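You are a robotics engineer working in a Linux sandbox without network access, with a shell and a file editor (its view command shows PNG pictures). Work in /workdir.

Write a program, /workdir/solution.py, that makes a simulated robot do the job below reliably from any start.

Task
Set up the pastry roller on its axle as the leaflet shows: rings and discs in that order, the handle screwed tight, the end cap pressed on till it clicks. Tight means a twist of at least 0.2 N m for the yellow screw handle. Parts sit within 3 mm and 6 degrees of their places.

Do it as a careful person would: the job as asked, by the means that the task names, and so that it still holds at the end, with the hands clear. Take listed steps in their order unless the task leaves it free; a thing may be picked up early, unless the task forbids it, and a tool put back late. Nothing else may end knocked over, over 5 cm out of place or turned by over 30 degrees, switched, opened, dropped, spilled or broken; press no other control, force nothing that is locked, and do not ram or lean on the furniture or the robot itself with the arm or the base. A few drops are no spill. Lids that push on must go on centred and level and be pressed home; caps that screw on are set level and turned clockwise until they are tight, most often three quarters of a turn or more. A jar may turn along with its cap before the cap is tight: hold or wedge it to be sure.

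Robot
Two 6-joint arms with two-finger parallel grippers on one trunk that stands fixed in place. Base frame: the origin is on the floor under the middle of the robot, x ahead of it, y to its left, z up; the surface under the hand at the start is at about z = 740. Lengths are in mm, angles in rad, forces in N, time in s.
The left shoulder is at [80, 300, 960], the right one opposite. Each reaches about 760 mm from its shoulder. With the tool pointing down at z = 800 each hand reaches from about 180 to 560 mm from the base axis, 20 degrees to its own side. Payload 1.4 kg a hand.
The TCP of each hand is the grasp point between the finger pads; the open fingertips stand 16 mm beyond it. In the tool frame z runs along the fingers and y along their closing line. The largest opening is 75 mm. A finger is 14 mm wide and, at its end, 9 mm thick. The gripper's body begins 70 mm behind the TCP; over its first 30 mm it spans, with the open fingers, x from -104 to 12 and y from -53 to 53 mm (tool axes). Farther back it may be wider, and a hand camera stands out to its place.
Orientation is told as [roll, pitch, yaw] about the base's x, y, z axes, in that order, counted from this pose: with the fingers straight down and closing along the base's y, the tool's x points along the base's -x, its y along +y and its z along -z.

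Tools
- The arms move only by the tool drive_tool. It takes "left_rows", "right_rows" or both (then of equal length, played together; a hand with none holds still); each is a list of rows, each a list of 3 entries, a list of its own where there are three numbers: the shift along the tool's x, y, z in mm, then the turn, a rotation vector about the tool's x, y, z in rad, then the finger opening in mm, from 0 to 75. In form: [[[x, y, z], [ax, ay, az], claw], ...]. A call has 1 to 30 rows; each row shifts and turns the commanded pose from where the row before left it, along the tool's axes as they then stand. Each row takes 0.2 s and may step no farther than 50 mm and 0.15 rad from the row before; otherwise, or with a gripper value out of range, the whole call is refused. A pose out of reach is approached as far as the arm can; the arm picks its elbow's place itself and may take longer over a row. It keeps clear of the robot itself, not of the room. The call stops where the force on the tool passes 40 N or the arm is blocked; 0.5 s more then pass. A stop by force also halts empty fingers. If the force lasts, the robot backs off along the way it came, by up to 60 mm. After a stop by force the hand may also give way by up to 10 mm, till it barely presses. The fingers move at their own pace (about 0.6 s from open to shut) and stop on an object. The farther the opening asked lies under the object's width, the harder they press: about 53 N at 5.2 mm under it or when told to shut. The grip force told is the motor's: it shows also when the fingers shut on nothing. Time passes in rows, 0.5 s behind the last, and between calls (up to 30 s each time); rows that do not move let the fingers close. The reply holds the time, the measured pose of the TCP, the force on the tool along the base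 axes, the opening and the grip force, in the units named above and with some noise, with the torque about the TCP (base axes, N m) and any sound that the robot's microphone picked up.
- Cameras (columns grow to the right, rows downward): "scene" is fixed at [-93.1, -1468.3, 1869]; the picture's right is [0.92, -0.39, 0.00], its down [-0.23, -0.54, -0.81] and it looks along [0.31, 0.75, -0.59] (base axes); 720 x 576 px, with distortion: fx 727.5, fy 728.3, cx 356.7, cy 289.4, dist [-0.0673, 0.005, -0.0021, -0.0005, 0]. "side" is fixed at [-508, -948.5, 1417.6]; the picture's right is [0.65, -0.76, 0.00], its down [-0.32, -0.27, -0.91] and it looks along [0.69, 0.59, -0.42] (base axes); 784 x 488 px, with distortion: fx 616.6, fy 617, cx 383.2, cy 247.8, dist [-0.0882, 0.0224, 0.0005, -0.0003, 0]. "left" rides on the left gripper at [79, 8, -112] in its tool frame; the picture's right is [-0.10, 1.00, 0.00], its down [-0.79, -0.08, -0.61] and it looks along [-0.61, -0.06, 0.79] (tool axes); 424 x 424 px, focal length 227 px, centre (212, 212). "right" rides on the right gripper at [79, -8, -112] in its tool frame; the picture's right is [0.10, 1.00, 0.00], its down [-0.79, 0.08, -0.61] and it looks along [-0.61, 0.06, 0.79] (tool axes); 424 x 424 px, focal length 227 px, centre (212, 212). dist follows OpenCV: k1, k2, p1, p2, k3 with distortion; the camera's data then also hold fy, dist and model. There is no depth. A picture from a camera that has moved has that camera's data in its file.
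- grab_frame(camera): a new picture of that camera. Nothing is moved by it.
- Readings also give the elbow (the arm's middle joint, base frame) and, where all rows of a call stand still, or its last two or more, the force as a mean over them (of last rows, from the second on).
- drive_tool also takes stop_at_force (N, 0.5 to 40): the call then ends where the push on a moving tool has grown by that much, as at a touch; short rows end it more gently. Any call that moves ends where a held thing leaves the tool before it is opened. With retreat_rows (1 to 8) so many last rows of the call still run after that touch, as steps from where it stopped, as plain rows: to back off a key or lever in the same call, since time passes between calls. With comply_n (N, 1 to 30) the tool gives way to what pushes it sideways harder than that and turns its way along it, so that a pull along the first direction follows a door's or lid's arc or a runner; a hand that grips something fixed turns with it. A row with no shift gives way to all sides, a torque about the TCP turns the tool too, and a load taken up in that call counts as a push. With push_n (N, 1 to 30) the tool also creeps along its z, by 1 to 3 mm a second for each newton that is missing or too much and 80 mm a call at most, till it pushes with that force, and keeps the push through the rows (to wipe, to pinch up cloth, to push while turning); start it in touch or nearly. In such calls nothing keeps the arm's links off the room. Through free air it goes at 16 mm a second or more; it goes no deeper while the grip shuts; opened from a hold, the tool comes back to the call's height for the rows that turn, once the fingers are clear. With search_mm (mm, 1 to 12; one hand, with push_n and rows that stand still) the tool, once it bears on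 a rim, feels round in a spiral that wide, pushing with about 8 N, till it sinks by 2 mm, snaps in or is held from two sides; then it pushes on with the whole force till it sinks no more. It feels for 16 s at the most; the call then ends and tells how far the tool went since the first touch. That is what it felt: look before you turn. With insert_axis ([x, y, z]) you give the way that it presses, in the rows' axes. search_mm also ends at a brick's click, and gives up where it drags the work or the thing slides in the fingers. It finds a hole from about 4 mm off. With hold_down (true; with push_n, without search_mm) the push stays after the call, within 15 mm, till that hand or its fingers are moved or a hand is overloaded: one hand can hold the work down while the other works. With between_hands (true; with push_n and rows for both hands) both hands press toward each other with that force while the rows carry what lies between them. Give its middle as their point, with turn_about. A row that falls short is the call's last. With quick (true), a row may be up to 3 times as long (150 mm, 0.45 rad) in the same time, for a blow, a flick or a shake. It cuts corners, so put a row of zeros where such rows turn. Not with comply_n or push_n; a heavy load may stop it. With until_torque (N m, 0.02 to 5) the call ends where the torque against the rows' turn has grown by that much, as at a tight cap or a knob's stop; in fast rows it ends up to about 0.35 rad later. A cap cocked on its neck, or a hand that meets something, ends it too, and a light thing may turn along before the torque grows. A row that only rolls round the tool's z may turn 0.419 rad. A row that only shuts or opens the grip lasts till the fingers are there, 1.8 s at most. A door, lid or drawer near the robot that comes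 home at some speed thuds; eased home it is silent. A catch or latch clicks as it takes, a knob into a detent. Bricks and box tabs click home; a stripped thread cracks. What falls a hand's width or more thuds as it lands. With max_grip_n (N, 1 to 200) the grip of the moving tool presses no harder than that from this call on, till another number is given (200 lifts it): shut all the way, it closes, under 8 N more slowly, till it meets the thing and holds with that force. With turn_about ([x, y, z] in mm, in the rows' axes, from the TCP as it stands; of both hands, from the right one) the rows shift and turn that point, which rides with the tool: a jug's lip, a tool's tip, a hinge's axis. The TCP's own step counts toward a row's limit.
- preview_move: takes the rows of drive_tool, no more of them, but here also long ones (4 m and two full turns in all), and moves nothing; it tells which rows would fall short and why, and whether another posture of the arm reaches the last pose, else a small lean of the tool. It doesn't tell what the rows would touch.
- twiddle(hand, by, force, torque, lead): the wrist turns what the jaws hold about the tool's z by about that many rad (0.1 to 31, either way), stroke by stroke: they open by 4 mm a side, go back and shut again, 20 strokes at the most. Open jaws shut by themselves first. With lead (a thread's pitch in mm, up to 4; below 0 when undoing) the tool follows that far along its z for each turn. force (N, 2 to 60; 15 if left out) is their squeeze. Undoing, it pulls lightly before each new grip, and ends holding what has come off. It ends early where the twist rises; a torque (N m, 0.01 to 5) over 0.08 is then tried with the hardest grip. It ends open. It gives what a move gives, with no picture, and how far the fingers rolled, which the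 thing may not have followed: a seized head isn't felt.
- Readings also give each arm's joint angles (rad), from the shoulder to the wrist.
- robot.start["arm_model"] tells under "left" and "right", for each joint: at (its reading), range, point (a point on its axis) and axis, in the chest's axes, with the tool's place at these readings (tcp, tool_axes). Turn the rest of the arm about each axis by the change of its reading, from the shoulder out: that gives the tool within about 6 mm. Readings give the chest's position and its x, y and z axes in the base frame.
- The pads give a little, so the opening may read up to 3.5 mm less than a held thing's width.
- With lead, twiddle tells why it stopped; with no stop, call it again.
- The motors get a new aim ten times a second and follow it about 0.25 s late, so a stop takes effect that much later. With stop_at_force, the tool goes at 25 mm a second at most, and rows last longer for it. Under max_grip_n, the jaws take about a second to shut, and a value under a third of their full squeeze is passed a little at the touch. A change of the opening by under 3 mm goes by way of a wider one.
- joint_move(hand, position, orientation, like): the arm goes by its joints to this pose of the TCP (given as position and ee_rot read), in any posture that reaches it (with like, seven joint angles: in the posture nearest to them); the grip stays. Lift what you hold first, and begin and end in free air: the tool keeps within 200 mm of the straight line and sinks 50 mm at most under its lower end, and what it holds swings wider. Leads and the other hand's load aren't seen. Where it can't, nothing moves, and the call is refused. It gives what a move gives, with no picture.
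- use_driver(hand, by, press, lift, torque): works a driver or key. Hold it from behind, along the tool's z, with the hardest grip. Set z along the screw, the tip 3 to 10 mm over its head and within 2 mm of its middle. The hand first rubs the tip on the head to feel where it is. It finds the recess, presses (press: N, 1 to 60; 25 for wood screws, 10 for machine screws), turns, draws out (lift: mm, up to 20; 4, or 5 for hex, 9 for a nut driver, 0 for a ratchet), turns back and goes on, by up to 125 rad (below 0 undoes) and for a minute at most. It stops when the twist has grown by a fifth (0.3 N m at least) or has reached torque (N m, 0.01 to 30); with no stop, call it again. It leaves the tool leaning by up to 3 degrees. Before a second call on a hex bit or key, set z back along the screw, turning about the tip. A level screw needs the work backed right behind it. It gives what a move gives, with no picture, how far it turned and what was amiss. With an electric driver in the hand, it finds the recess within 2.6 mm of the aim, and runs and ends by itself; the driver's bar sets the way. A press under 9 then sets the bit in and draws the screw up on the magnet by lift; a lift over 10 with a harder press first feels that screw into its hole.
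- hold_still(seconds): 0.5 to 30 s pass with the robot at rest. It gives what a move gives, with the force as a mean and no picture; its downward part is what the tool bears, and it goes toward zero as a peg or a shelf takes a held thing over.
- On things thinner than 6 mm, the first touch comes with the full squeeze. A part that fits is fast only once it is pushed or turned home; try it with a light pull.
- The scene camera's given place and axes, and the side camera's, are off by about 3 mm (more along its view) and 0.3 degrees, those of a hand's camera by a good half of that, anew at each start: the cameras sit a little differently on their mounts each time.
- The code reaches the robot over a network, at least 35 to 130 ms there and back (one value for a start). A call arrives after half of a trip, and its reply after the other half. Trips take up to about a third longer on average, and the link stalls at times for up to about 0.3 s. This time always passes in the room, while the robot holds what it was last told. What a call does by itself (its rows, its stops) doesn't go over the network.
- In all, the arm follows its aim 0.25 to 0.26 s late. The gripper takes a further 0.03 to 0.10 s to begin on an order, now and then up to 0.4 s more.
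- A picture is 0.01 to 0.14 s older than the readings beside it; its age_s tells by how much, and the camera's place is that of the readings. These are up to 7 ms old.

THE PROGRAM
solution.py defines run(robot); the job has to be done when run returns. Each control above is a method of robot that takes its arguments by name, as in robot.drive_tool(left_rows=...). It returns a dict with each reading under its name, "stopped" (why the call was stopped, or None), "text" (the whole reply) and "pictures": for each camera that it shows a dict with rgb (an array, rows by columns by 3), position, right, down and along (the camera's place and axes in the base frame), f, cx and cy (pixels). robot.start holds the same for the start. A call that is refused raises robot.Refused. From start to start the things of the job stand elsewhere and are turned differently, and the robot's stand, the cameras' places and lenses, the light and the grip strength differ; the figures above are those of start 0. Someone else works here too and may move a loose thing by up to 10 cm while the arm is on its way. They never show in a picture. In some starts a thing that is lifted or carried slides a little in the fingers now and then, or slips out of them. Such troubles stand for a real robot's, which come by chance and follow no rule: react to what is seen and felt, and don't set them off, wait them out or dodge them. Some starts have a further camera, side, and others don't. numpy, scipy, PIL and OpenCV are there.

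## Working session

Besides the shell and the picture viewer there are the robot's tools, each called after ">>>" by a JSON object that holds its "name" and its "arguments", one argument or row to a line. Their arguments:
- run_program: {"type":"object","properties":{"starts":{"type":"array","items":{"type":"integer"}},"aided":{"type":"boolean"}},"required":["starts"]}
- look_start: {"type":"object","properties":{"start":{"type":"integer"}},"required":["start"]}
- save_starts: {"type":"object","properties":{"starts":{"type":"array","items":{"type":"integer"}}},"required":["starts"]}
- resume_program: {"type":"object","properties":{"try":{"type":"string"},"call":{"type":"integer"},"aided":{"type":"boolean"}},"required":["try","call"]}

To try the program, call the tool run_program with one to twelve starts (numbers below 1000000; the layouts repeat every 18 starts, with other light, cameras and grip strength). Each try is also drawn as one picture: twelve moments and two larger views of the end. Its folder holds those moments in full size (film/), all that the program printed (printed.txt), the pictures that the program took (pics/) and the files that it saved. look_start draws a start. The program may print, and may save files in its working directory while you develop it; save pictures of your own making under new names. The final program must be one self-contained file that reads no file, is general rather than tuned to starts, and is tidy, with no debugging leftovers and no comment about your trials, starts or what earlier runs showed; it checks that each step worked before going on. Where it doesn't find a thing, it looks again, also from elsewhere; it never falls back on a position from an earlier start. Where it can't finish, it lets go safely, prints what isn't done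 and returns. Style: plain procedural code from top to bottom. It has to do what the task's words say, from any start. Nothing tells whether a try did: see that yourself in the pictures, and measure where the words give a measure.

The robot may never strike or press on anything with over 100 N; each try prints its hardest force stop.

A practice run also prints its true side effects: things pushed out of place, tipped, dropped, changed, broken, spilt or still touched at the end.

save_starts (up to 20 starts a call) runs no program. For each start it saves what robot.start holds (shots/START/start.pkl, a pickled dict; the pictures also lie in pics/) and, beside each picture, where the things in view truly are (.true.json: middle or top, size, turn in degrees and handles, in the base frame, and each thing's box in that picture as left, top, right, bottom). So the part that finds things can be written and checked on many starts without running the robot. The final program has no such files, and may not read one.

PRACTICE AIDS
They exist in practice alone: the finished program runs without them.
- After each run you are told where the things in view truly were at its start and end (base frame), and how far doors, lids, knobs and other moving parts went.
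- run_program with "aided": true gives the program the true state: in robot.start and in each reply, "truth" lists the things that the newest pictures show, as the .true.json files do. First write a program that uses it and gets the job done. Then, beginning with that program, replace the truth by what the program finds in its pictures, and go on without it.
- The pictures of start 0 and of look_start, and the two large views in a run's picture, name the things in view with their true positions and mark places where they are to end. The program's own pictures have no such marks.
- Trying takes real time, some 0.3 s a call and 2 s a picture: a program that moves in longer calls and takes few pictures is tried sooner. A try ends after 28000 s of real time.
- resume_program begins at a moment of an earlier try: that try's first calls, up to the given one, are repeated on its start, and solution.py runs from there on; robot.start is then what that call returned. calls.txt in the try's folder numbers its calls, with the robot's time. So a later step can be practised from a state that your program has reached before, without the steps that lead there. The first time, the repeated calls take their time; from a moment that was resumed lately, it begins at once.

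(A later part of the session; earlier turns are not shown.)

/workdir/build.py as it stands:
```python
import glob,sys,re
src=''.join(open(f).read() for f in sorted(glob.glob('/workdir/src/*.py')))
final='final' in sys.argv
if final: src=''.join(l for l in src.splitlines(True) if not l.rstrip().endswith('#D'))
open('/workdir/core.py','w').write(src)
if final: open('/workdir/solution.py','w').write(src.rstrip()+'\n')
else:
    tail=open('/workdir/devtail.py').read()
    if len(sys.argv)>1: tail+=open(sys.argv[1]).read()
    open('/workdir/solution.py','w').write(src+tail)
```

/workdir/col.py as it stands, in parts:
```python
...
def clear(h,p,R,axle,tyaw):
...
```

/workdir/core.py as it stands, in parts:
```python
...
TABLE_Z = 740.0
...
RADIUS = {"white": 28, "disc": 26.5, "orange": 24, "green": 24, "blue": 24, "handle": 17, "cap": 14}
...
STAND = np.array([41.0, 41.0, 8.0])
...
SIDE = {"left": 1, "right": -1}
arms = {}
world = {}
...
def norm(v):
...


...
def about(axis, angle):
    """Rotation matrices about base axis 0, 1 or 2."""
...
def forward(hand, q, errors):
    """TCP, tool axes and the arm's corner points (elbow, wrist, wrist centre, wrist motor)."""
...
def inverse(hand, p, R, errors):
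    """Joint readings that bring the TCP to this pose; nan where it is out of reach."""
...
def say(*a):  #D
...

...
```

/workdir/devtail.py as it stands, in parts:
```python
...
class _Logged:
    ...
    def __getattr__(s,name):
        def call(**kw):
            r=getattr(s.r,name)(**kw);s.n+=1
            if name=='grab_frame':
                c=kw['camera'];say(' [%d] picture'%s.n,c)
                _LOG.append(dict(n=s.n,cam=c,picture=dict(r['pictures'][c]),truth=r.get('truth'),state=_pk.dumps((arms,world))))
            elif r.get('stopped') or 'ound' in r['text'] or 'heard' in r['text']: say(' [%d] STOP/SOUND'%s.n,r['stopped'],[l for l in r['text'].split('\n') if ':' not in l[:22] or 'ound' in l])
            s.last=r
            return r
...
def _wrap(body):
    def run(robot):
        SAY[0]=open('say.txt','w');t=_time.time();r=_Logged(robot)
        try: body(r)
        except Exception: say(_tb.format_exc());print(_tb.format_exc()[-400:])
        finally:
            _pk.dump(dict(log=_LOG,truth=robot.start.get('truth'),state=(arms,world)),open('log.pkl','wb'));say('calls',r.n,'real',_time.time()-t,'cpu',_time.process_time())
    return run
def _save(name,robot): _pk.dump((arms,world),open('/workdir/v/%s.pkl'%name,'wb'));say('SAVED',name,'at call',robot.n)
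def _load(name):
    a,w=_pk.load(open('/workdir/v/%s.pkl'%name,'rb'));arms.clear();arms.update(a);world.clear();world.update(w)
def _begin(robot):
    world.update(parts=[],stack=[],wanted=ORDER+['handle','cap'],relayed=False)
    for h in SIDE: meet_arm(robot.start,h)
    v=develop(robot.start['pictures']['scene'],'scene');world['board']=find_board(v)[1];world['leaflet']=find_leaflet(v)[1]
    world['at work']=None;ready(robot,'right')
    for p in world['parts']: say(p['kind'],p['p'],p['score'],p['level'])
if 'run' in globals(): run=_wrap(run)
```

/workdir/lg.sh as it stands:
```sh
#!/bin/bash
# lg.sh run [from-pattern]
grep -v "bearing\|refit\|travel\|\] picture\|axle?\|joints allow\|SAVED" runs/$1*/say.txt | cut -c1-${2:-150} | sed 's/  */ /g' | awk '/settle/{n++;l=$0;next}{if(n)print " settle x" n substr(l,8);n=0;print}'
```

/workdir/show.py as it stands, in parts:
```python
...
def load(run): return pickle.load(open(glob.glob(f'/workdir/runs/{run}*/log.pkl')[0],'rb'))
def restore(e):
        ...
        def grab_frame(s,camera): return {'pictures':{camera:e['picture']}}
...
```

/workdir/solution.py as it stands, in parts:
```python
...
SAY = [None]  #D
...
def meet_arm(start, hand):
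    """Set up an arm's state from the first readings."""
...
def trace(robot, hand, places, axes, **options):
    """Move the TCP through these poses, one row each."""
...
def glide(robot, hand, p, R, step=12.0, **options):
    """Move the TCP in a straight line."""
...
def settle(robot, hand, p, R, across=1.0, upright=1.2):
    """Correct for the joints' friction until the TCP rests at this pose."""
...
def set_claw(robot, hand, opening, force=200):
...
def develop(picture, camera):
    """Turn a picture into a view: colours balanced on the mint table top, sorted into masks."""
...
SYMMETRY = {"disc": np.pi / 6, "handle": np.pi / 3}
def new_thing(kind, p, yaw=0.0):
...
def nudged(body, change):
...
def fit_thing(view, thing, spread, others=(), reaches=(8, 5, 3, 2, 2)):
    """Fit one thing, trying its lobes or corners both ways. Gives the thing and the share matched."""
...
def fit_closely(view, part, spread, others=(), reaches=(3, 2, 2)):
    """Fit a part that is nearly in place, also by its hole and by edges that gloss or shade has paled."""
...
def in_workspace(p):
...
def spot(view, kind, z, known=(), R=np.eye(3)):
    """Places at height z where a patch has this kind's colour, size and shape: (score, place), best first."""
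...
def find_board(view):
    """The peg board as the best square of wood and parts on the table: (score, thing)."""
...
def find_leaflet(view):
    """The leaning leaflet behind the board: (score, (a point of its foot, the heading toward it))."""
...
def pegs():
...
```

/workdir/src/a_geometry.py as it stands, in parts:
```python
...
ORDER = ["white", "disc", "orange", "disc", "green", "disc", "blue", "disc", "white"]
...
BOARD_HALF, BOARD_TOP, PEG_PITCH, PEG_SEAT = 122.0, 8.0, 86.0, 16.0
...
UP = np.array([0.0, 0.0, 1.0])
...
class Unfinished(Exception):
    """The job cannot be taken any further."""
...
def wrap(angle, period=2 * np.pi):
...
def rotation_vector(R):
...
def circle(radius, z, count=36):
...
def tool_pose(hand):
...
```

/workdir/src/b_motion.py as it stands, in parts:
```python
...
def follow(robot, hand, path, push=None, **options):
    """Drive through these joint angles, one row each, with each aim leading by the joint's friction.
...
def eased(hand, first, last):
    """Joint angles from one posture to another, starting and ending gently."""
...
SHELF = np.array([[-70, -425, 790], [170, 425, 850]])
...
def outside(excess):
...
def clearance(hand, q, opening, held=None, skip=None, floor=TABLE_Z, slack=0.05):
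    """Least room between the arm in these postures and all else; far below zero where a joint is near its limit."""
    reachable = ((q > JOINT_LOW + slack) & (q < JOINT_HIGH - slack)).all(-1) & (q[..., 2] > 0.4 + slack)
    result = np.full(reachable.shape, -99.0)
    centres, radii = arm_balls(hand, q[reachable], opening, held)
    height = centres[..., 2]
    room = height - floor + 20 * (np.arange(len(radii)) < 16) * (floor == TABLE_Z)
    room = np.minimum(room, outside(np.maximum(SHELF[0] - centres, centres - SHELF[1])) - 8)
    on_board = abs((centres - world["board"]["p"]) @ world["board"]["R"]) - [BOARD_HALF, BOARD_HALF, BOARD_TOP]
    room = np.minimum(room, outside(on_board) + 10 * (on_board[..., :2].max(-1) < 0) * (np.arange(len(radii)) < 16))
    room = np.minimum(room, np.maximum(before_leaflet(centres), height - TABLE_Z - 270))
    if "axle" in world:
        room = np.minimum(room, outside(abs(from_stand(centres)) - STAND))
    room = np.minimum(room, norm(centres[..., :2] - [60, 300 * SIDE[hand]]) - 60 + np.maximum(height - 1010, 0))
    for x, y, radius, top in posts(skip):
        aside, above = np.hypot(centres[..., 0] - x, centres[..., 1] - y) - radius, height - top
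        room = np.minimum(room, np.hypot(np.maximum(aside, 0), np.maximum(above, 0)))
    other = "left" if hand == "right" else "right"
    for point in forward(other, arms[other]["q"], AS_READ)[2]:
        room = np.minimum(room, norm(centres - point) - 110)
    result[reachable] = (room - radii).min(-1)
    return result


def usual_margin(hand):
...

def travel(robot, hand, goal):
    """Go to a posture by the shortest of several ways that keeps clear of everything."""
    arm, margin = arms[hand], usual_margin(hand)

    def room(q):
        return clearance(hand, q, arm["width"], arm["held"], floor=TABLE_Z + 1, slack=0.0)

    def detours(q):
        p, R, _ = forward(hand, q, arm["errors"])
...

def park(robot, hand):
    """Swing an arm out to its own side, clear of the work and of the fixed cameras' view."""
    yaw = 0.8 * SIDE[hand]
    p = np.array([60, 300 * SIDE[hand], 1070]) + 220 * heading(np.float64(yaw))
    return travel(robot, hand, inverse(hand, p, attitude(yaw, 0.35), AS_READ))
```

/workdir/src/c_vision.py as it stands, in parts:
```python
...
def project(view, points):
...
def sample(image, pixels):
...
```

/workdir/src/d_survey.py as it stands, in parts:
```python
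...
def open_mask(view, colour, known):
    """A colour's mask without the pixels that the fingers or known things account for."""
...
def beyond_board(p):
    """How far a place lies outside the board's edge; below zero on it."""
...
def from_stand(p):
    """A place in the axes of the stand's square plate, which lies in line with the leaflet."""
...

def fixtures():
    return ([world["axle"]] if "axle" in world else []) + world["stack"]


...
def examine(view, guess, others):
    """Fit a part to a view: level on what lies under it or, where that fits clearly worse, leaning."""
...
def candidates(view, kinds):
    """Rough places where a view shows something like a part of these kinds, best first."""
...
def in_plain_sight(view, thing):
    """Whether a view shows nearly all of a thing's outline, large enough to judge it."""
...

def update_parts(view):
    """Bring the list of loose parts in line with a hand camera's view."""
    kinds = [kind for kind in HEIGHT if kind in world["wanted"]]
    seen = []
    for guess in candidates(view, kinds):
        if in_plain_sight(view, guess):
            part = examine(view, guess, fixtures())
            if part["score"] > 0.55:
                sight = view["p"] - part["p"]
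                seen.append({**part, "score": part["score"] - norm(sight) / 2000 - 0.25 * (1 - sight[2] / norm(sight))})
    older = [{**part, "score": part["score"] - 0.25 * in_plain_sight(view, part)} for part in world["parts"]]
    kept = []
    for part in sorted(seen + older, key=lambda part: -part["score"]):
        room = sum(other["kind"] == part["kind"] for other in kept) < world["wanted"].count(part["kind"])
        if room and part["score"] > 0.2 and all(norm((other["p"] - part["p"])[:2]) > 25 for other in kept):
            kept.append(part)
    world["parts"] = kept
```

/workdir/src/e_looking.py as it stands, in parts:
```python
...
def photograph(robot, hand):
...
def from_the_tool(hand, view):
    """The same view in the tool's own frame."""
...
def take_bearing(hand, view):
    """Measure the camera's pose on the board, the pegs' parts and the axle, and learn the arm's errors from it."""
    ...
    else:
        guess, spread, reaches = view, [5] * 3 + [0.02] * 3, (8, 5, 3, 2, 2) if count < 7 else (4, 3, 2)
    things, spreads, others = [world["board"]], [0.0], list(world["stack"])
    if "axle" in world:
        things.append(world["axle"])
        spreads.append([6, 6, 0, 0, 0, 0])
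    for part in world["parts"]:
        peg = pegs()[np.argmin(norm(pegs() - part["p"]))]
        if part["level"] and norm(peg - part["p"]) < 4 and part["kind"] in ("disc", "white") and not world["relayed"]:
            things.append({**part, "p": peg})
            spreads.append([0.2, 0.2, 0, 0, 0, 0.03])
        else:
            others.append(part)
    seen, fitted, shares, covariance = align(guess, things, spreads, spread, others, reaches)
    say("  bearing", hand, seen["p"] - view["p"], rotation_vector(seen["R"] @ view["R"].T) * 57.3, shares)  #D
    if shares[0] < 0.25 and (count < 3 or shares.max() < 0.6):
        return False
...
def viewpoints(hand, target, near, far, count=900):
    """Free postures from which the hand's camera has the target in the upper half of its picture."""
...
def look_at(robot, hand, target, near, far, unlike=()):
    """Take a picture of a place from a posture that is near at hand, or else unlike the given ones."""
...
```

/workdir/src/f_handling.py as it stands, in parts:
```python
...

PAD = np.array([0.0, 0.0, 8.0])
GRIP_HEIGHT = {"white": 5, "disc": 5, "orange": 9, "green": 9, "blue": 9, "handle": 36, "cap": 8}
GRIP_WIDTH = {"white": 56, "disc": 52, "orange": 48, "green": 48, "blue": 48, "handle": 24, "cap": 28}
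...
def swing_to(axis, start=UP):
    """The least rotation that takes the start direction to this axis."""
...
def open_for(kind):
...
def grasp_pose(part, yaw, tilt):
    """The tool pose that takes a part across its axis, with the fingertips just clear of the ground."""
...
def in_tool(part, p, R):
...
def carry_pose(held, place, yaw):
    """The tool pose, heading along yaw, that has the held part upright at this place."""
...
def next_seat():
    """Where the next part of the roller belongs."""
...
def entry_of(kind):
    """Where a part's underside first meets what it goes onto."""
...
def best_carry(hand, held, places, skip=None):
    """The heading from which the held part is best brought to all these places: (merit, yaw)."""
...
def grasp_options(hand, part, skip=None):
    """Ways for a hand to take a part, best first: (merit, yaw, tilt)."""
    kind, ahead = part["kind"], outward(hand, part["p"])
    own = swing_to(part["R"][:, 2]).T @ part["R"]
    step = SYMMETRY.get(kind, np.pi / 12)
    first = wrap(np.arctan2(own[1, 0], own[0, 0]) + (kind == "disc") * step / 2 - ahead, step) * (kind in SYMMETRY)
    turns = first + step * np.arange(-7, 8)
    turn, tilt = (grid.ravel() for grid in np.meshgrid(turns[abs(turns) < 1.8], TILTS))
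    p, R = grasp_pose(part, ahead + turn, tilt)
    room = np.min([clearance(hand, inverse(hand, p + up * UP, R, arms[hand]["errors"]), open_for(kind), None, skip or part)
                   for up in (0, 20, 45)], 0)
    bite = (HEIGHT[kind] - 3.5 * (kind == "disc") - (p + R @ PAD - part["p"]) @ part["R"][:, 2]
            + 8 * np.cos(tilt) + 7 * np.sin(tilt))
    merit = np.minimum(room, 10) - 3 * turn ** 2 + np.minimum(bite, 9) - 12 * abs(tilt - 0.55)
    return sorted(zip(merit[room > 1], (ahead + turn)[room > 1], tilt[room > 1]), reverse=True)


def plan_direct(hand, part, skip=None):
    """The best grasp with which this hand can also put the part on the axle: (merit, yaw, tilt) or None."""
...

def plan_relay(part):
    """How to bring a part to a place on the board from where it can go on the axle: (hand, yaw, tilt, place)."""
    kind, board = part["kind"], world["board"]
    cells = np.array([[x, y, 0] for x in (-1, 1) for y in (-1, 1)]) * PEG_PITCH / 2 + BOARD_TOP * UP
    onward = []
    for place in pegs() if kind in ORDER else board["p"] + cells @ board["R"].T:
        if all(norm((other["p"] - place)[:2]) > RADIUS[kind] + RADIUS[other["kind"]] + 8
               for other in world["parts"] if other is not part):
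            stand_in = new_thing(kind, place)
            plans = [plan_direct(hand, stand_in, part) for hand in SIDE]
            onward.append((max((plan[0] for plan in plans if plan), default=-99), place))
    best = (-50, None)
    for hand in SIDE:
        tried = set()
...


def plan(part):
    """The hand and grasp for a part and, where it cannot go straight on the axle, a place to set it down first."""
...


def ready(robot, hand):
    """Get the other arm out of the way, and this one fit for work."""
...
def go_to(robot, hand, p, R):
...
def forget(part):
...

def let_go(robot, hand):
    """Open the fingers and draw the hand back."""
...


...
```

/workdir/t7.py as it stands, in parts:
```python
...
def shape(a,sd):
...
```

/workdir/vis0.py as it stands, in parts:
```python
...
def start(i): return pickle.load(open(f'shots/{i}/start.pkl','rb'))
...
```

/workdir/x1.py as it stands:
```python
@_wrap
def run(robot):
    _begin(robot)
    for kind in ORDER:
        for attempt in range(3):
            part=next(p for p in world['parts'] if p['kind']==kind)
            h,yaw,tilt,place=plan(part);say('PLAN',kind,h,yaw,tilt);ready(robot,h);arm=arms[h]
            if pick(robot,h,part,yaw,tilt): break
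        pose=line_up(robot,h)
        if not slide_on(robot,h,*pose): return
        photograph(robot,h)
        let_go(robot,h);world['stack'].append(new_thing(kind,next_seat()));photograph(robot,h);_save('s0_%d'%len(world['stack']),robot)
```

```bash
cd /workdir; python3 - <<'E'
p='src/b_motion.py';s=open(p).read()
old=s[s.index('def travel('):s.index('def park(')]
new='''def find_way(hand, goal, margin):
    """The shortest way to a posture, by up to two detours, that keeps this margin: a list of legs, or None."""
    arm = arms[hand]

    def room(q):
        return clearance(hand, q, max(arm["width"], arm["claw"]), arm["held"], floor=TABLE_Z + 1, slack=0.0)

    def length(first, last):
        return norm((last - first) * [450, 400, 350, 150, 120, 80])

    def passable(first, last):
        way = np.linspace(first, last, int(length(first, last) / min(14, margin)) + 2)
        needed = np.min([0 * way[:, 0] + margin] + [free - 3 + 0.12 * length(q, way) for q, free in ends], 0)
        return (room(way) >= needed).all()

    def detours(q):
        p, R, _ = forward(hand, q, arm["errors"])
        shifts = np.array([[-back, aside, up] for up in (0, 40, 90, 160, 240) for back in (0, 50, 110, 180, 260)
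                           for aside in (0, -70, 70)])[1:] @ about(2, -SIDE[hand] * q[0]).T
        options = inverse(hand, p + shifts, np.array([R] * len(shifts)), arm["errors"])
        return [q] + [option for option in options[room(options) > margin] if passable(q, option)]

    ends = [(q, room(q[None])[0]) for q in (arm["q"], goal)]
    if passable(arm["q"], goal):
        return [(arm["q"], goal)]
    arrivals = detours(goal)
    ways = [[arm["q"], a, b, goal] for a in detours(arm["q"]) for b in arrivals]
    for way in sorted(ways, key=lambda way: sum(map(length, way, way[1:])))[:400]:
        if passable(way[1], way[2]):
            return [(first, last) for first, last in zip(way, way[1:]) if first is not last]
    return None


def travel(robot, hand, goal):
    """Go to a posture, keeping clear of everything. False if there is no way or the move was stopped."""
    for margin in usual_margin(hand) * np.array([1, 0.55, 0.25]):
        legs = find_way(hand, goal, margin)
        if legs:
            say("  travel", hand, len(legs), margin, forward(hand, goal, arms[hand]["errors"])[0])  #D
            return not follow(robot, hand, np.vstack([eased(hand, *leg) for leg in legs] + [goal]))["stopped"]
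    say("  NO WAY", hand, arms[hand]["q"], goal, forward(hand, goal, arms[hand]["errors"])[0])  #D
    return False


'''
s=s.replace(old,new)
s=s.replace('''    room = np.minimum(room, outside(np.maximum(SHELF[0]''','''    room = np.minimum(room, np.hypot(from_clutter(centres), np.maximum(height - TABLE_Z - 45, 0))
                      + 99 * (np.arange(len(radii)) < 16))
    room = np.minimum(room, outside(np.maximum(SHELF[0]''')
open(p,'w').write(s)

p='src/d_survey.py';s=open(p).read()
s=s.replace('''def fixtures():''','''TABLE_GRID = np.stack(np.meshgrid(np.arange(-200, 1000, 8.0), np.arange(-900, 900, 8.0), TABLE_Z), -1)[:, :, 0]


def mark_bare(view):
    """Note where a view shows the bare table. All else, but for the job's own things, counts as clutter."""
    world["bare"] |= sample(open_mask(view, "table", []), project(view, TABLE_GRID)) > 0.9
    world["bare"] |= beyond_board(TABLE_GRID) < 20
    for part in world["parts"]:
        world["bare"] |= norm((TABLE_GRID - part["p"])[..., :2]) < RADIUS[part["kind"]] + 20
    if "axle" in world:
        world["bare"] |= abs(from_stand(TABLE_GRID)).max(-1) < STAND[0] + 20
    bare = cv2.morphologyEx(np.uint8(world["bare"]), cv2.MORPH_CLOSE, np.ones((3, 3), np.uint8))
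    world["elbow room"] = 8 * cv2.distanceTransform(bare, cv2.DIST_L2, 3)


def from_clutter(p):
    """How far a place is, seen from above, from the nearest clutter or table edge."""
    cells = np.int32(np.round((p - TABLE_GRID[0, 0])[..., 1::-1] / 8))
    row, column = np.moveaxis(np.clip(cells, 0, np.array(TABLE_GRID.shape[:2]) - 1), -1, 0)
    return world["elbow room"][row, column]


def fixtures():''')
old=s[s.index('def update_parts('):]
new='''def update_parts(view):
    """Bring the list of loose parts in line with a hand camera's view."""
    seen = []
    for guess in candidates(view, set(world["wanted"])):
        sight = view["p"] - guess["p"]
        steepness = sight[2] / norm(sight)
        if in_plain_sight(view, guess) and steepness > 0.3 and all(norm(p["p"] - guess["p"]) > 20 for p in seen):
            part = examine(view, guess, fixtures())
            if part["score"] > 0.72:
                seen.append({**part, "score": part["score"] - norm(sight) / 2000 - 0.25 * (1 - steepness)})
    older = [{**part, "score": part["score"] - 0.2 * in_plain_sight(view, part)} for part in world["parts"]]
    kept = []
    for part in sorted(seen + older, key=lambda part: -part["score"]):
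        room = sum(other["kind"] == part["kind"] for other in kept) < world["wanted"].count(part["kind"])
        if room and part["score"] > 0.25 and all(norm((other["p"] - part["p"])[:2]) > 25 for other in kept):
            kept.append(part)
    world["parts"] = kept
    mark_bare(view)
'''
s=s.replace(old,new);open(p,'w').write(s)
E
python3 - <<'E'
import pickle,numpy as np
np.set_printoptions(suppress=True,precision=3,linewidth=200)
for r in ('006','007'):
    L=pickle.load(open(f'/workdir/runs/{r}_start0/log.pkl','rb'));print(L['state'][0]['right']['errors'])
for s in (2,3,5,7):
    S=pickle.load(open(f'/workdir/shots/{s}/start.pkl','rb'));print(s,S['chest position'],S['right_position'],list(S['pictures']))
E
cat t12.py s1.py
```

```text
[ -0.013  -0.002  -0.008  -0.102  -0.008  -0.052 -24.914  -0.684  -3.933   0.002  -0.008   1.079  -1.099   0.006  -0.001  -0.002  -0.002   0.166  -0.445  -1.709   0.      0.001   0.      0.001]
[ -0.013  -0.007   0.005  -0.112  -0.007  -0.052 -20.919   0.688   1.233   0.001  -0.008  -1.308  -0.871   0.005   0.003   0.001  -0.001  -0.095  -0.507  -1.115   0.002   0.002   0.     -0.   ]
2 [-0.1, -0.0, 960.0] [294.2, -154.9, 1017.0] ['scene', 'right', 'left', 'side']
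3 [0.1, -0.0, 960.1] [294.5, -149.4, 1017.3] ['scene', 'right', 'left', 'side']
5 [0.1, 0.1, 960.2] [268.4, -454.0, 1014.1] ['scene', 'right', 'left', 'side']
7 [0.1, -0.1, 960.1] [293.0, -156.9, 1017.2] ['scene', 'right', 'left', 'side']
from core import *
from s1 import tr,KN
import pickle,time,sys,json
AX={5:(509,-102),7:(509,-102),12:(474,4),14:(474,-66),15:(438,-31),16:(388,-482),17:(438,-31)}
def setup(i):
    s=pickle.load(open(f'shots/{i}/start.pkl','rb'));T=tr(i);world.clear();world.update(parts=[],stack=[])
    for h in SIDE: meet_arm(s,h);y=.8*SIDE[h];arms[h]['q']=inverse(h,np.array([60,300*SIDE[h],1070])+220*heading(np.float64(y)),attitude(y,.35),AS_READ)
    arms['right']['sightings']=[1]*9
    world['board']=new_thing('board',[*T[3]['centre'][:2],740],np.radians(T[3]['yaw']))
    A=[x['centre'][:2] for f in('scene','side','right') for x in (json.load(open(f'shots/{i}/pics/000_{f}.true.json'))['things'] if f in s['pictures'] else []) if 'axle' in x['name']]
    a=A[0] if A else AX[i];world['axle']=new_thing('axle',[*a,740]);hd=heading(np.float64(0 if i in(0,4,6,9,10,16) else np.pi/4));world['leaflet']=(world['axle']['p']+298*hd,hd)
    for x in T[:11]:
        k=KN[x['name']];world['parts'].append({**new_thing(k,np.array(x['centre'])-UP*HEIGHT[k]/2,np.radians(x['yaw'])),'level':True})
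if __name__=='__main__':
  for i in map(int,sys.argv[1:]) if sys.argv[1:] else range(18):
    setup(i);t=time.time();o=[]
    for k in ORDER+['handle','cap']:
        C=[(plan(p),p) for p in world['parts'] if p['kind']==k];C.sort(key=lambda c:(c[0] is None,c[0] is not None and c[0][3] is not None));pl,p=C[0]
        o.append(k[0].upper()+'!!%s'%p['p'][:2] if pl is None else k[0]+pl[0][0].upper()+'%d'%round(np.degrees(pl[2]))+('' if pl[3] is None else '*'))
        world['parts']=[x for x in world['parts'] if x is not p];world['stack'].append(new_thing(k,next_seat()))
    print(i,*o,'%.0fs'%(time.time()-t),flush=True)
from core import *
import core,pickle,json,time,sys
np.set_printoptions(suppress=True,linewidth=200,precision=1)
KN={'white guide ring':'white','yellow fluted disc':'disc','orange ribbed ring':'orange','green dotted ring':'green','blue grooved ring':'blue','yellow screw handle':'handle','black end cap':'cap'}
def tr(i):
    T=json.load(open(f'shots/{i}/pics/000_scene.true.json'))['things'];return T
if __name__=='__main__':
 for i in (map(int,sys.argv[1:]) if sys.argv[1:] else range(18)):
  s=pickle.load(open(f'shots/{i}/start.pkl','rb'));T=tr(i)
  for cam in('scene','side'):
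    if cam not in s['pictures']: continue
    world.clear();t=time.time();v=develop(s['pictures'][cam],cam);sc,b=find_board(v);world['board']=b;world['stack']=[]
    ax=spot(v,'axle',TABLE_Z);A=[x['centre'] for x in T if 'axle' in x['name']]
    o=f"{i} {cam} board {sc:.2f} {norm((b['p']-T[3]['centre'])[:2]):.0f} axle {[round(float(a[0]),2) for a in ax]} {norm((ax[0][1]-A[0])[:2]) if A and ax else -1:.0f} leaf {np.array(find_leaflet(v))*[10,57.3,1]}"
    if not ax: print(o);continue
    world['axle']=new_thing('axle',ax[0][1]);good=[];bad=[]
    for sc,th in find_parts(v,HEIGHT):
        d=min(norm((th['p']-x['centre'])[:2]) for x in T if KN.get(x['name'])==th['kind'])
        (good if d<15 else bad).append((th['kind'],round(float(sc),2),int(d)))
    print(o,len(good),'low',good[-2:],'maxerr',max(g[2] for g in good),'BAD',bad,'%.1fs'%(time.time()-t))
```

```bash
cd /workdir; python3 - <<'E'
p='src/f_handling.py';s=open(p).read()
s=s.replace('PAD = np.array([0.0, 0.0, 8.0])','PAD = np.array([0.0, 0.0, 3.0])')
s=s.replace('+ 8 * np.cos(tilt) + 7 * np.sin(tilt))','+ 13 * np.cos(tilt) + 7 * np.sin(tilt))')
old=s[s.index('def plan_relay('):s.index('def plan(part)')]
new='''def free_places(kind, skip=None):
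    """Empty pegs, or for the handle and the cap empty cells between them."""
    board = world["board"]
    cells = np.array([[x, y, 0] for x in (-1, 1) for y in (-1, 1)]) * PEG_PITCH / 2 + BOARD_TOP * UP
    return [place for place in (pegs() if kind in ORDER else board["p"] + cells @ board["R"].T)
            if all(norm((other["p"] - place)[:2]) > RADIUS[kind] + RADIUS[other["kind"]] + 8
                   for other in world["parts"] if other is not skip)]


def ease_from(kind, place, skip=None):
    """How well a part could be taken from this place straight to the axle; -99 if not at all."""
    plans = [plan_direct(hand, new_thing(kind, place), skip) for hand in SIDE]
    return max((plan[0] for plan in plans if plan), default=-99)


def plan_relay(part):
    """How to bring a part to a place on the board from where it can go on the axle: (hand, yaw, tilt, place)."""
    onward = [(ease_from(part["kind"], place, part), place) for place in free_places(part["kind"], part)]
    best = (-50, None)
    for hand in SIDE:
        tried = set()
        for merit, yaw, tilt in grasp_options(hand, part):
            if tilt not in tried:
                tried.add(tilt)
                held = in_tool(part, *grasp_pose(part, yaw, tilt))
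                for further, place in onward:
                    total = merit + further + best_carry(hand, held, [place, place + 30 * UP], part)[0]
                    total += 8 * bool(arms[hand]["sightings"])
                    if total > best[0]:
                        best = (total, (hand, yaw, tilt, place))
    return best[1]


'''
s=s.replace(old,new)
s=s[:s.index('def let_go(')]+'''def draw_back(robot, hand):
    """Take the empty hand up or back, whichever has more room."""
    arm, (p, R) = arms[hand], tool_pose(hand)
    ways = np.array([45 * UP, 30 * UP - 30 * R[:, 2], -55 * R[:, 2]])
    room = clearance(hand, inverse(hand, p + ways, np.array([R] * 3), arm["errors"]), arm["claw"], slack=0.0)
    if room.max() > -99:
        glide(robot, hand, p + ways[np.argmax(room)], R)


def let_go(robot, hand):
    arm = arms[hand]
    set_claw(robot, hand, open_for(arm["held"]["kind"]) if arm["held"] else 75)
    arm["held"] = None
    draw_back(robot, hand)


def gripping(hand):
    """Whether the fingers stand as wide as the part that they should hold."""
    arm = arms[hand]
    return bool(arm["held"]) and abs(arm["width"] - GRIP_WIDTH[arm["held"]["kind"]] + 3) < 9


def check_hold(hand, view):
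    """Whether the part is still in the fingers; notes how it now sits there."""
    if not gripping(hand):
        return False
    held, view = arms[hand]["held"], from_the_tool(hand, view)
    best = fit_closely(view, held, [0.7, 0.5, 0.7, 0.01, 0.01, 0.05], (), (2, 2))
    kept = best["score"]
    if kept < 0.9:
        for x, z, lean in ((0, 0, 0), (-4, 2, 0), (4, -2, 0), (3, 5, 0), (-3, -5, 0), (0, 0, 0.25), (0, 0, -0.25)):
            for turn in (0, SYMMETRY[held["kind"]] / 2) if held["kind"] in SYMMETRY else (0,):
                guess = nudged({**held, "R": held["R"] @ about(2, turn)}, np.array([x, 0, z, 0, lean, 0]))
                slid = fit_closely(view, guess, [3, 0.7, 3, 0.02, 0.1, 0.1], (), (5, 3, 2, 2))
                if slid["score"] > max(best["score"], kept + 0.06):
                    best = slid
    say("  hold", held["p"], best["p"] - held["p"], best["R"][:, 2] - held["R"][:, 2], "%.2f %.2f" % (kept, best["score"]), arms[hand]["width"])  #D
    arms[hand]["held"] = best
    return True


def confirm(robot, hand, part):
    """Look at a part from close by and bring the list of parts up to date. True if it lies as it was seen."""
    view = photograph(robot, hand)
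    take_bearing(hand, view)
    seen = examine(view, part, fixtures() + [other for other in world["parts"] if other is not part])
    say("  seen", part["kind"], seen["p"], seen["p"] - part["p"], seen["R"][:, 2], "%.2f" % seen["score"], seen["level"], seen["dbg"])  #D
    same = norm(seen["p"] - part["p"]) < 10 and norm(seen["R"][:, 2] - part["R"][:, 2]) < 0.15
    forget(part)
    if seen["score"] > 0.55:
        part.update(seen, score=2.0)
        world["parts"].append(part)
    update_parts(view)
    return same and seen["score"] > 0.55


def pick(robot, hand, part, yaw, tilt):
    """Take a part. False if it is no longer as it was seen, or the fingers did not get it."""
    arm, kind, before = arms[hand], part["kind"], part["R"]
    p, R = grasp_pose(part, yaw, tilt)
    arm["claw"] = open_for(kind)
    if not (go_to(robot, hand, p + 45 * UP, R) and confirm(robot, hand, part)):
        return False
    if kind in SYMMETRY:
        yaw += wrap(rotation_vector(part["R"] @ before.T)[2], SYMMETRY[kind])
    p, R = grasp_pose(part, yaw, tilt)
    glide(robot, hand, p + (HEIGHT[kind] / 4 + 14) * UP, R)
    glide(robot, hand, p + 2 * UP, R, step=6)
    settle(robot, hand, p, R, across=1.5)
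    set_claw(robot, hand, 0)
    arm["held"] = in_tool(part, *tool_pose(hand))
    arm["held"]["p"][1] = -HEIGHT[kind] / 2 * arm["held"]["R"][1, 2]
    forget(part)
    say("  grip", arm["width"], tool_pose(hand)[0] - p)  #D
    if gripping(hand):
        glide(robot, hand, p + 14 * UP, R, step=5, push=0)
        glide(robot, hand, p + 40 * UP, R)
    return check_hold(hand, photograph(robot, hand))


def line_up(robot, hand, place, yaw):
    """Bring the held part to just over a place. Gives the tool pose that has it at that place, or None."""
    arm = arms[hand]
    if not go_to(robot, hand, *carry_pose(arm["held"], place + 22 * UP, yaw)):
        return None
    for gap in (10, 4):
        view = photograph(robot, hand)
        if not check_hold(hand, view):
            return None
        if gap == 10:
            take_bearing(hand, view)
        p, R = carry_pose(arm["held"], place, yaw)
        glide(robot, hand, p + gap * UP, R, step=6)
    settle(robot, hand, p + 4 * UP, R)
    return (p, R) if gripping(hand) else None


def stir(robot, hand, p, R, radii, push):
    """Feel round in widening circles, bearing down lightly, until the held part sinks in."""
    rest = tool_pose(hand)[0][2]
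    for radius in radii:
        places = np.r_[p[:2], rest] + np.vstack([circle(radius, 0, 12), np.zeros((1, 3))])
        trace(robot, hand, places, np.array([R] * len(places)), push=push)
        say("  stir", radius, tool_pose(hand)[0] - p, arms[hand]["force"])  #D
        if tool_pose(hand)[0][2] < rest - 3:
            return True
    return False


def sink(robot, hand, p, R, radii):
    """Lower the held part to this pose over a rim that it may catch on."""
    glide(robot, hand, p, R, step=3, push=0)
    say("  sink", tool_pose(hand)[0] - p, arms[hand]["force"])  #D
    return tool_pose(hand)[0][2] < p[2] + 4 or stir(robot, hand, p, R, radii, 4)


def set_down(robot, hand, place):
    """Put the held part on a peg or on the board. False if it cannot be brought there."""
    arm = arms[hand]
    kind = arm["held"]["kind"]
    merit, yaw = best_carry(hand, arm["held"], [place, place + 30 * UP])
    pose = line_up(robot, hand, place + 8 * UP, yaw) if merit > -50 else None
    if pose is None:
        return False
    p, R = pose
    fingertips = p[2] + 16 * R[2, 2] - 7 * abs(R[2, 0])
    sink(robot, hand, p - min(7.5, fingertips - TABLE_Z - BOARD_TOP - 1) * UP, R, (2, 4))
    world["parts"].append({**new_thing(kind, place), "score": 0.6, "level": True, "set down": True})
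    let_go(robot, hand)
    return True


def put_aside(robot, hand):
    """Free the hand: set what it holds down on the board, or just open it if the part is gone."""
    arm = arms[hand]
    if gripping(hand):
        for place in sorted(free_places(arm["held"]["kind"]), key=lambda place: norm(place - tool_pose(hand)[0])):
            if not gripping(hand) or set_down(robot, hand, place):
                break
    if arm["held"] and not gripping(hand):
        world["last seen"][arm["held"]["kind"]] = np.r_[tool_pose(hand)[0][:2], TABLE_Z]
        let_go(robot, hand)


# ---------------------------------------------------------------- parts that are missing or out of reach

def is_missing(kind):
    return sum(part["kind"] == kind for part in world["parts"]) < world["wanted"].count(kind)


def look_over(robot, place):
    """Look at a place on the table with whichever hand can, and list the parts there."""
    for hand in sorted(SIDE, key=lambda hand: hand != world["at work"]):
        if len(viewpoints(hand, place, 240, 430)):
            ready(robot, hand)
            arms[hand]["claw"] = 75
            view = look_at(robot, hand, place, 240, 430)
            if view:
                return update_parts(view)


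def hints(robot, kind):
    """Places where the fixed cameras show something like this part that is not yet accounted for."""
    park(robot, world["at work"])
    found = []
    for camera in world["fixed cameras"]:
        view = develop(robot.grab_frame(camera=camera)["pictures"][camera], camera)
        found += spot(view, kind, TABLE_Z + BOARD_TOP, fixtures())[:4]
    return [p for _, p in sorted(found, key=lambda hint: -hint[0])
            if all(norm((part["p"] - p)[:2]) > 30 for part in world["parts"])]


def search(robot, kind):
    """Look for a part: where it was last, where the fixed cameras suggest, then all round the board."""
    def visit(places):
        for place in places:
            if is_missing(kind):
                say(" SEARCH", kind, place)  #D
                look_over(robot, place)

    visit([world["last seen"].pop(kind)] if kind in world["last seen"] else [])
    visit(hints(robot, kind) if is_missing(kind) else [])
    around = np.vstack([np.zeros(3), circle(200, 0, 6), circle(340, 0, 8)]) + world["board"]["p"]
    visit(around[in_workspace(around)])
    if not any(part["kind"] == kind for part in world["parts"]):
        raise Unfinished(f"the {NAMES[kind]} is not to be found")


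def fetch(robot, kind):
    """Get a part of this kind into a hand that can put it on the axle; gives that hand."""
    for _ in range(10):
        if not any(part["kind"] == kind for part in world["parts"]):
            search(robot, kind)
        options = [(plan(part), part) for part in world["parts"] if part["kind"] == kind]
        way, part = min(options, key=lambda option: 2 if option[0] is None else option[0][3] is not None)
        world["last seen"][kind] = part["p"]
        say("PLAN", kind, part["p"], way)  #D
        if way is None:
            drag(robot, part)
            continue
        hand, yaw, tilt, place = way
        if hand != world["at work"]:
            ready(robot, hand)
        elif pick(robot, hand, part, yaw, tilt):
            if place is None:
                return hand
            set_down(robot, hand, place)
        put_aside(robot, hand)
    raise Unfinished(f"the {NAMES[kind]} cannot be picked up")


def drag(robot, part):
    raise Unfinished("drag")


# ---------------------------------------------------------------- rings and discs

def slide_on(robot, hand):
    """Thread the held ring or disc on the axle and take it down as far as the hand has room."""
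    arm, tip = arms[hand], entry_of(arms[hand]["held"]["kind"])
    merit, yaw = best_carry(hand, arm["held"], [tip + 22 * UP, tip - 14 * UP])
    pose = line_up(robot, hand, tip, yaw) if merit > -50 else None
    if pose is None:
        return False
    p, R = pose
    past_shoulder = min(24, tip[2] - next_seat()[2] - 2)
    if not (sink(robot, hand, p - 8 * UP, R, (2, 4, 6))
            and sink(robot, hand, p - past_shoulder * UP, R, (1.5, 2.5, 3.5))):
        glide(robot, hand, p + 22 * UP, R, step=6, push=0)
        return False
    fingertips = p[2] + 16 * R[2, 2] - 7 * abs(R[2, 0])
    deepest = min(min(fingertips, tip[2]) - next_seat()[2] - 2, ((tip - p) @ R[:, 2] + 58) / -R[2, 2])
    if deepest > 26:
        glide(robot, hand, p - deepest * UP, R, step=8, push=0, stop_at_force=20)
    say("  down", deepest, tool_pose(hand)[0] - p, arm["force"])  #D
    return True


def on_the_axle(view, kind):
    """The best fit of a part of this kind on the axle, anywhere from its seat up to the tip."""
    seat = next_seat()
    fits = []
    for rise in np.arange(0, max(1, entry_of(kind)[2] - seat[2]) + 3, 4):
        part, share = fit_thing(view, new_thing(kind, seat + rise * UP), [1, 1, 2, 0.02, 0.02, 0.1], fixtures(), (3, 2))
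        part = fit_closely(view, part, [1, 1, 1, 0.02, 0.02, 0.1], fixtures())
        fits.append({**part, "score": min(part["score"], share + 0.3), "level": False})
        if fits[0]["score"] > 0.75:
            break
    best = max(fits, key=lambda fit: fit["score"])
    say("  on axle", kind, best["p"] - seat, best["R"][:, 2], "%.2f" % best["score"], len(fits))  #D
    return best


def record(part):
    world["stack"].append({**new_thing(part["kind"], next_seat()), "R": swing_to(UP, part["R"][:, 2]) @ part["R"]})
    world["wanted"].remove(part["kind"])


def stack_part(robot, kind):
    """Put the next ring or disc on the axle and see that it has reached its seat."""
    for _ in range(6):
        hand = fetch(robot, kind)
        if not slide_on(robot, hand):
            put_aside(robot, hand)
            continue
        let_go(robot, hand)
        part = on_the_axle(photograph(robot, hand), kind)
        if part["score"] > 0.5 and part["p"][2] < next_seat()[2] + 3:
            return record(part)
        raise Unfinished("not seated")
    raise Unfinished(f"the {NAMES[kind]} does not go on the axle")
'''
open(p,'w').write(s)
p='src/e_looking.py';s=open(p).read()
s=s.replace('''part["kind"] in ("disc", "white") and not world["relayed"]:''','''part["kind"] == "disc" and "disc" not in world["moved"]:''')
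open(p,'w').write(s)
p='src/f_handling.py';s=open(p).read()
s=s.replace('''"score": 0.6, "level": True, "set down": True})''','''"score": 0.6, "level": True})
    world["moved"].add(kind)''')
open(p,'w').write(s)
p='src/a_geometry.py';s=open(p).read()
s=s.replace('''HEIGHT = {''','''NAMES = {"white": "white guide ring", "disc": "fluted disc", "orange": "orange ring", "green": "green ring",
         "blue": "blue ring", "handle": "screw handle", "cap": "end cap"}
HEIGHT = {''')
open(p,'w').write(s)
open('src/h_job.py','w').write('''

# ---------------------------------------------------------------- the job

def survey(robot):
    """Find the board and the leaflet in the fixed cameras, then the axle and all parts with a hand's camera."""
    world.clear()
    world.update({"parts": [], "stack": [], "wanted": ORDER + ["handle", "cap"], "moved": set(), "last seen": {},
                  "at work": None, "bare": np.zeros(TABLE_GRID.shape[:2], bool),
                  "fixed cameras": [name for name in robot.start["pictures"] if name not in SIDE]})
    for hand in SIDE:
        meet_arm(robot.start, hand)
    view = develop(robot.start["pictures"]["scene"], "scene")
    world["board"] = find_board(view)[1]
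    world["leaflet"] = find_leaflet(view)[1]
    mark_bare(view)
    ready(robot, "right")
    for kind in HEIGHT:
        if is_missing(kind):
            search(robot, kind)
    for p in world["parts"]: say(p["kind"], p["p"], "%.2f" % p["score"], p["level"])  #D
''')
s=open('devtail.py').read()
s=s[:s.index('def _begin')]+"if 'run' in globals(): run=_wrap(run)\n"
s=s.replace("""[l for l in r['text'].split('\\n') if ':' not in l[:22] or 'ound' in l])""","""[l for l in r['text'].split('\\n') if (':' not in l[:22] or 'ound' in l) and 'joints allow' not in l and 'stopped in' not in l])""")
open('devtail.py','w').write(s)
open('x1.py','w').write('''@_wrap
def run(robot):
    survey(robot);_save('a_%d'%0,robot)
    for kind in ORDER:
        stack_part(robot,kind)
    _save('a_9',robot)
    hand=fetch(robot,'handle');_save('a_h',robot)
''')
E
python3 build.py x1.py; python3 -c "
import solution"; cat > t18.py <<'E'
from show import *
L=load('007')
for e in L['log']:
    if e['n'] in (48,70,94,117,144,168):
        v=restore(e);part=world['stack'].pop();SAY[0]=sys.stdout;on_the_axle(v,part['kind'])
E
python3 t18.py; sed -i 's/\\|joints allow//' lg.sh; cat lg.sh
```

```text
  on axle white [-0.05 -1.31 -0.39] [-0.01 -0.    1.  ] 0.97 1
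  on axle disc [ 0.2  -0.56 -0.9 ] [ 0.   -0.01  1.  ] 0.85 1
  on axle orange [-1.57 -0.13  0.41] [0. 0. 1.] 0.92 1
  on axle disc [-0.13 -0.27 -0.52] [-0.01  0.    1.  ] 0.91 1
  on axle green [-0.78 -0.8  -1.31] [ 0.01 -0.    1.  ] 0.79 1
  on axle disc [-0.01 -0.64 -1.47] [-0.    0.01  1.  ] 0.87 1
#!/bin/bash
# lg.sh run [from-pattern]
grep -v "bearing\|refit\|travel\|\] picture\|axle?\|SAVED" runs/$1*/say.txt | cut -c1-${2:-150} | sed 's/  */ /g' | awk '/settle/{n++;l=$0;next}{if(n)print " settle x" n substr(l,8);n=0;print}'
```

```bash
cd /workdir; python3 - <<'E'
s=open('devtail.py').read()
s=s.replace("open('/workdir/v/%s.pkl'%name,'wb')","open('%s.pkl'%name,'wb')").replace("open('/workdir/v/%s.pkl'%name,'rb')","open('/workdir/runs/%s.pkl'%name,'rb')")
open('devtail.py','w').write(s)
E
python3 build.py x1.py
```

```text
(no output)
```

>>> {"name": "run_program", "arguments": {
  "starts": [0,3],
  "aided": true
}}

```text
start 0: the program ran to its end; ended at 286 s after 152 calls; force stops 0; side effects: none; picture: runs/008_start0/film.png
truly, at the start (base frame, mm): white guide ring middle [401.0, -313.0, 761.0], turned -94.0 degrees; yellow fluted disc middle [328.0, -135.0, 761.0], turned -94.0 degrees; orange ribbed ring middle [521.0, -450.0, 749.0], turned -167.0 degrees; yellow fluted disc middle [407.0, -227.0, 761.0], turned -94.0 degrees; green dotted ring middle [475.0, -41.0, 749.0], turned 1.0 degrees; yellow fluted disc middle [487.0, -320.0, 761.0], turned -94.0 degrees; blue grooved ring middle [320.0, -406.0, 749.0], turned 18.0 degrees; yellow fluted disc middle [322.0, -221.0, 761.0], turned -94.0 degrees; white guide ring middle [500.0, -148.0, 761.0], turned -94.0 degrees; yellow screw handle middle [624.0, -367.0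, 772.0], turned 151.0 degrees; black end cap middle [489.0, -537.0, 749.0], turned -15.0 degrees; roller axle middle [388.0, -432.0, 844.0], turned -90.0 degrees; clear gift box middle [383.0, 278.0, 758.0], turned -90.0 degrees; yellow pineapple cookie middle [326.0, 126.0, 757.0], turned -90.0 degrees; brown cocoa cookie middle [392.0, 126.0, 757.0], turned -90.0 degrees; red divider strip middle [517.0, 373.0, 760.0], turned -90.0 degrees
truly, at the end (base frame, mm): white guide ring middle [388.0, -432.0, 819.0], turned -142.0 degrees; yellow fluted disc middle [388.0, -432.0, 829.0], turned -158.0 degrees; orange ribbed ring middle [388.0, -432.0, 843.0], turned -132.0 degrees; yellow fluted disc middle [388.0, -432.0, 885.0], turned -127.0 degrees; green dotted ring middle [388.0, -432.0, 871.0], turned -52.0 degrees; yellow fluted disc middle [486.0, -320.0, 761.0], turned -94.0 degrees; blue grooved ring middle [320.0, -406.0, 749.0], turned 18.0 degrees; yellow fluted disc middle [388.0, -432.0, 857.0], turned -157.0 degrees; white guide ring middle [500.0, -148.0, 761.0], turned -94.0 degrees; yellow screw handle middle [624.0, -367.0, 772.0], turned 151.0 degrees; black end cap middle [489.0, -537.0, 749.0], turned -15.0 degrees; roller axle middle [388.0, -432.0, 844.0], turned -90.0 degrees; wooden peg board middle [407.0, -227.0, 751.0], turned -94.0 degrees; clear gift box middle [383.0, 278.0, 758.0], turned -90.0 degrees; red divider strip middle [517.0, 373.0, 760.0], turned -90.0 degrees; leaflet middle [767.0, -279.0, 873.0], turned -91.0 degrees
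97, in run
    try: body(r)
         ~~~~^^^
  File "solution.py", line 1510, in run
    stack_part(robot,kind)
    ~~~~~~~~~~^^^^^^^^^^^^
  File "solution.py", line 1447, in stack_part
    hand = fetch(robot, kind)
  File "solution.py", line 1384, in fetch
    drag(robot, part)
    ~~~~^^^^^^^^^^^^^
  File "solution.py", line 1398, in drag
    raise Unfinished("drag")
<run_path>.Unfinished: drag

start 3: the program ran to its end; ended at 171 s after 77 calls; force stops 0; side effects: none; picture: runs/008_start3/film.png
truly, at the start (base frame, mm): white guide ring middle [442.0, 25.0, 761.0], turned -48.0 degrees; yellow fluted disc middle [263.0, 96.0, 761.0], turned -48.0 degrees; orange ribbed ring middle [519.0, -25.0, 749.0], turned -25.0 degrees; yellow fluted disc middle [385.0, 89.0, 761.0], turned -48.0 degrees; green dotted ring middle [670.0, 55.0, 749.0], turned -82.0 degrees; yellow fluted disc middle [506.0, 83.0, 761.0], turned -48.0 degrees; blue grooved ring middle [400.0, -77.0, 754.0], turned -55.0 degrees; yellow fluted disc middle [321.0, 32.0, 761.0], turned -48.0 degrees; white guide ring middle [392.0, 211.0, 761.0], turned -48.0 degrees; yellow screw handle middle [578.0, -155.0, 772.0], turned -90.0 degrees; black end cap middle [514.0, -210.0, 749.0], turned -32.0 degrees; wooden peg board middle [385.0, 89.0, 751.0], turned -48.0 degrees; roller axle middle [509.0, -102.0, 844.0], turned -45.0 degrees; yellow pineapple cookie middle [164.0, 249.0, 757.0], turned -45.0 degrees; brown cocoa cookie middle [211.0, 296.0, 757.0], turned -45.0 degrees; brown cocoa cookie middle [117.0, 202.0, 757.0], turned -45.0 degrees
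truly, at the end (base frame, mm): white guide ring middle [509.0, -101.0, 819.0], turned -91.0 degrees; yellow fluted disc middle [263.0, 96.0, 761.0], turned -48.0 degrees; orange ribbed ring middle [519.0, -25.0, 749.0], turned -25.0 degrees; yellow fluted disc middle [385.0, 90.0, 761.0], turned -48.0 degrees; green dotted ring middle [670.0, 55.0, 749.0], turned -82.0 degrees; yellow fluted disc middle [509.0, -101.0, 829.0], turned -21.0 degrees; blue grooved ring middle [400.0, -78.0, 754.0], turned -55.0 degrees; yellow fluted disc middle [320.0, 32.0, 761.0], turned -48.0 degrees; white guide ring middle [392.0, 211.0, 761.0], turned -48.0 degrees; yellow screw handle middle [578.0, -155.0, 772.0], turned -90.0 degrees; black end cap middle [514.0, -210.0, 749.0], turned -32.0 degrees; brown cocoa cookie middle [117.0, 202.0, 757.0], turned -45.0 degrees; yellow pineapple cookie middle [164.0, 249.0, 757.0], turned -45.0 degrees; brown cocoa cookie middle [117.0, 296.0, 757.0], turned -45.0 degrees; brown cocoa cookie middle [211.0, 296.0, 757.0], turned -45.0 degrees; white sugar cookie middle [164.0, 342.0, 757.0], turned -45.0 degrees
bot.drive_tool(**{hand + "_rows": rows[first:first + 30]}, **options)
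  File "solution.py", line 1486, in call
    r=getattr(s.r,name)(**kw);s.n+=1
    return self._answer()
           ~~~~~~~~~~~~^^
Refused: row 1 steps farther than a row can; nothing moved
```

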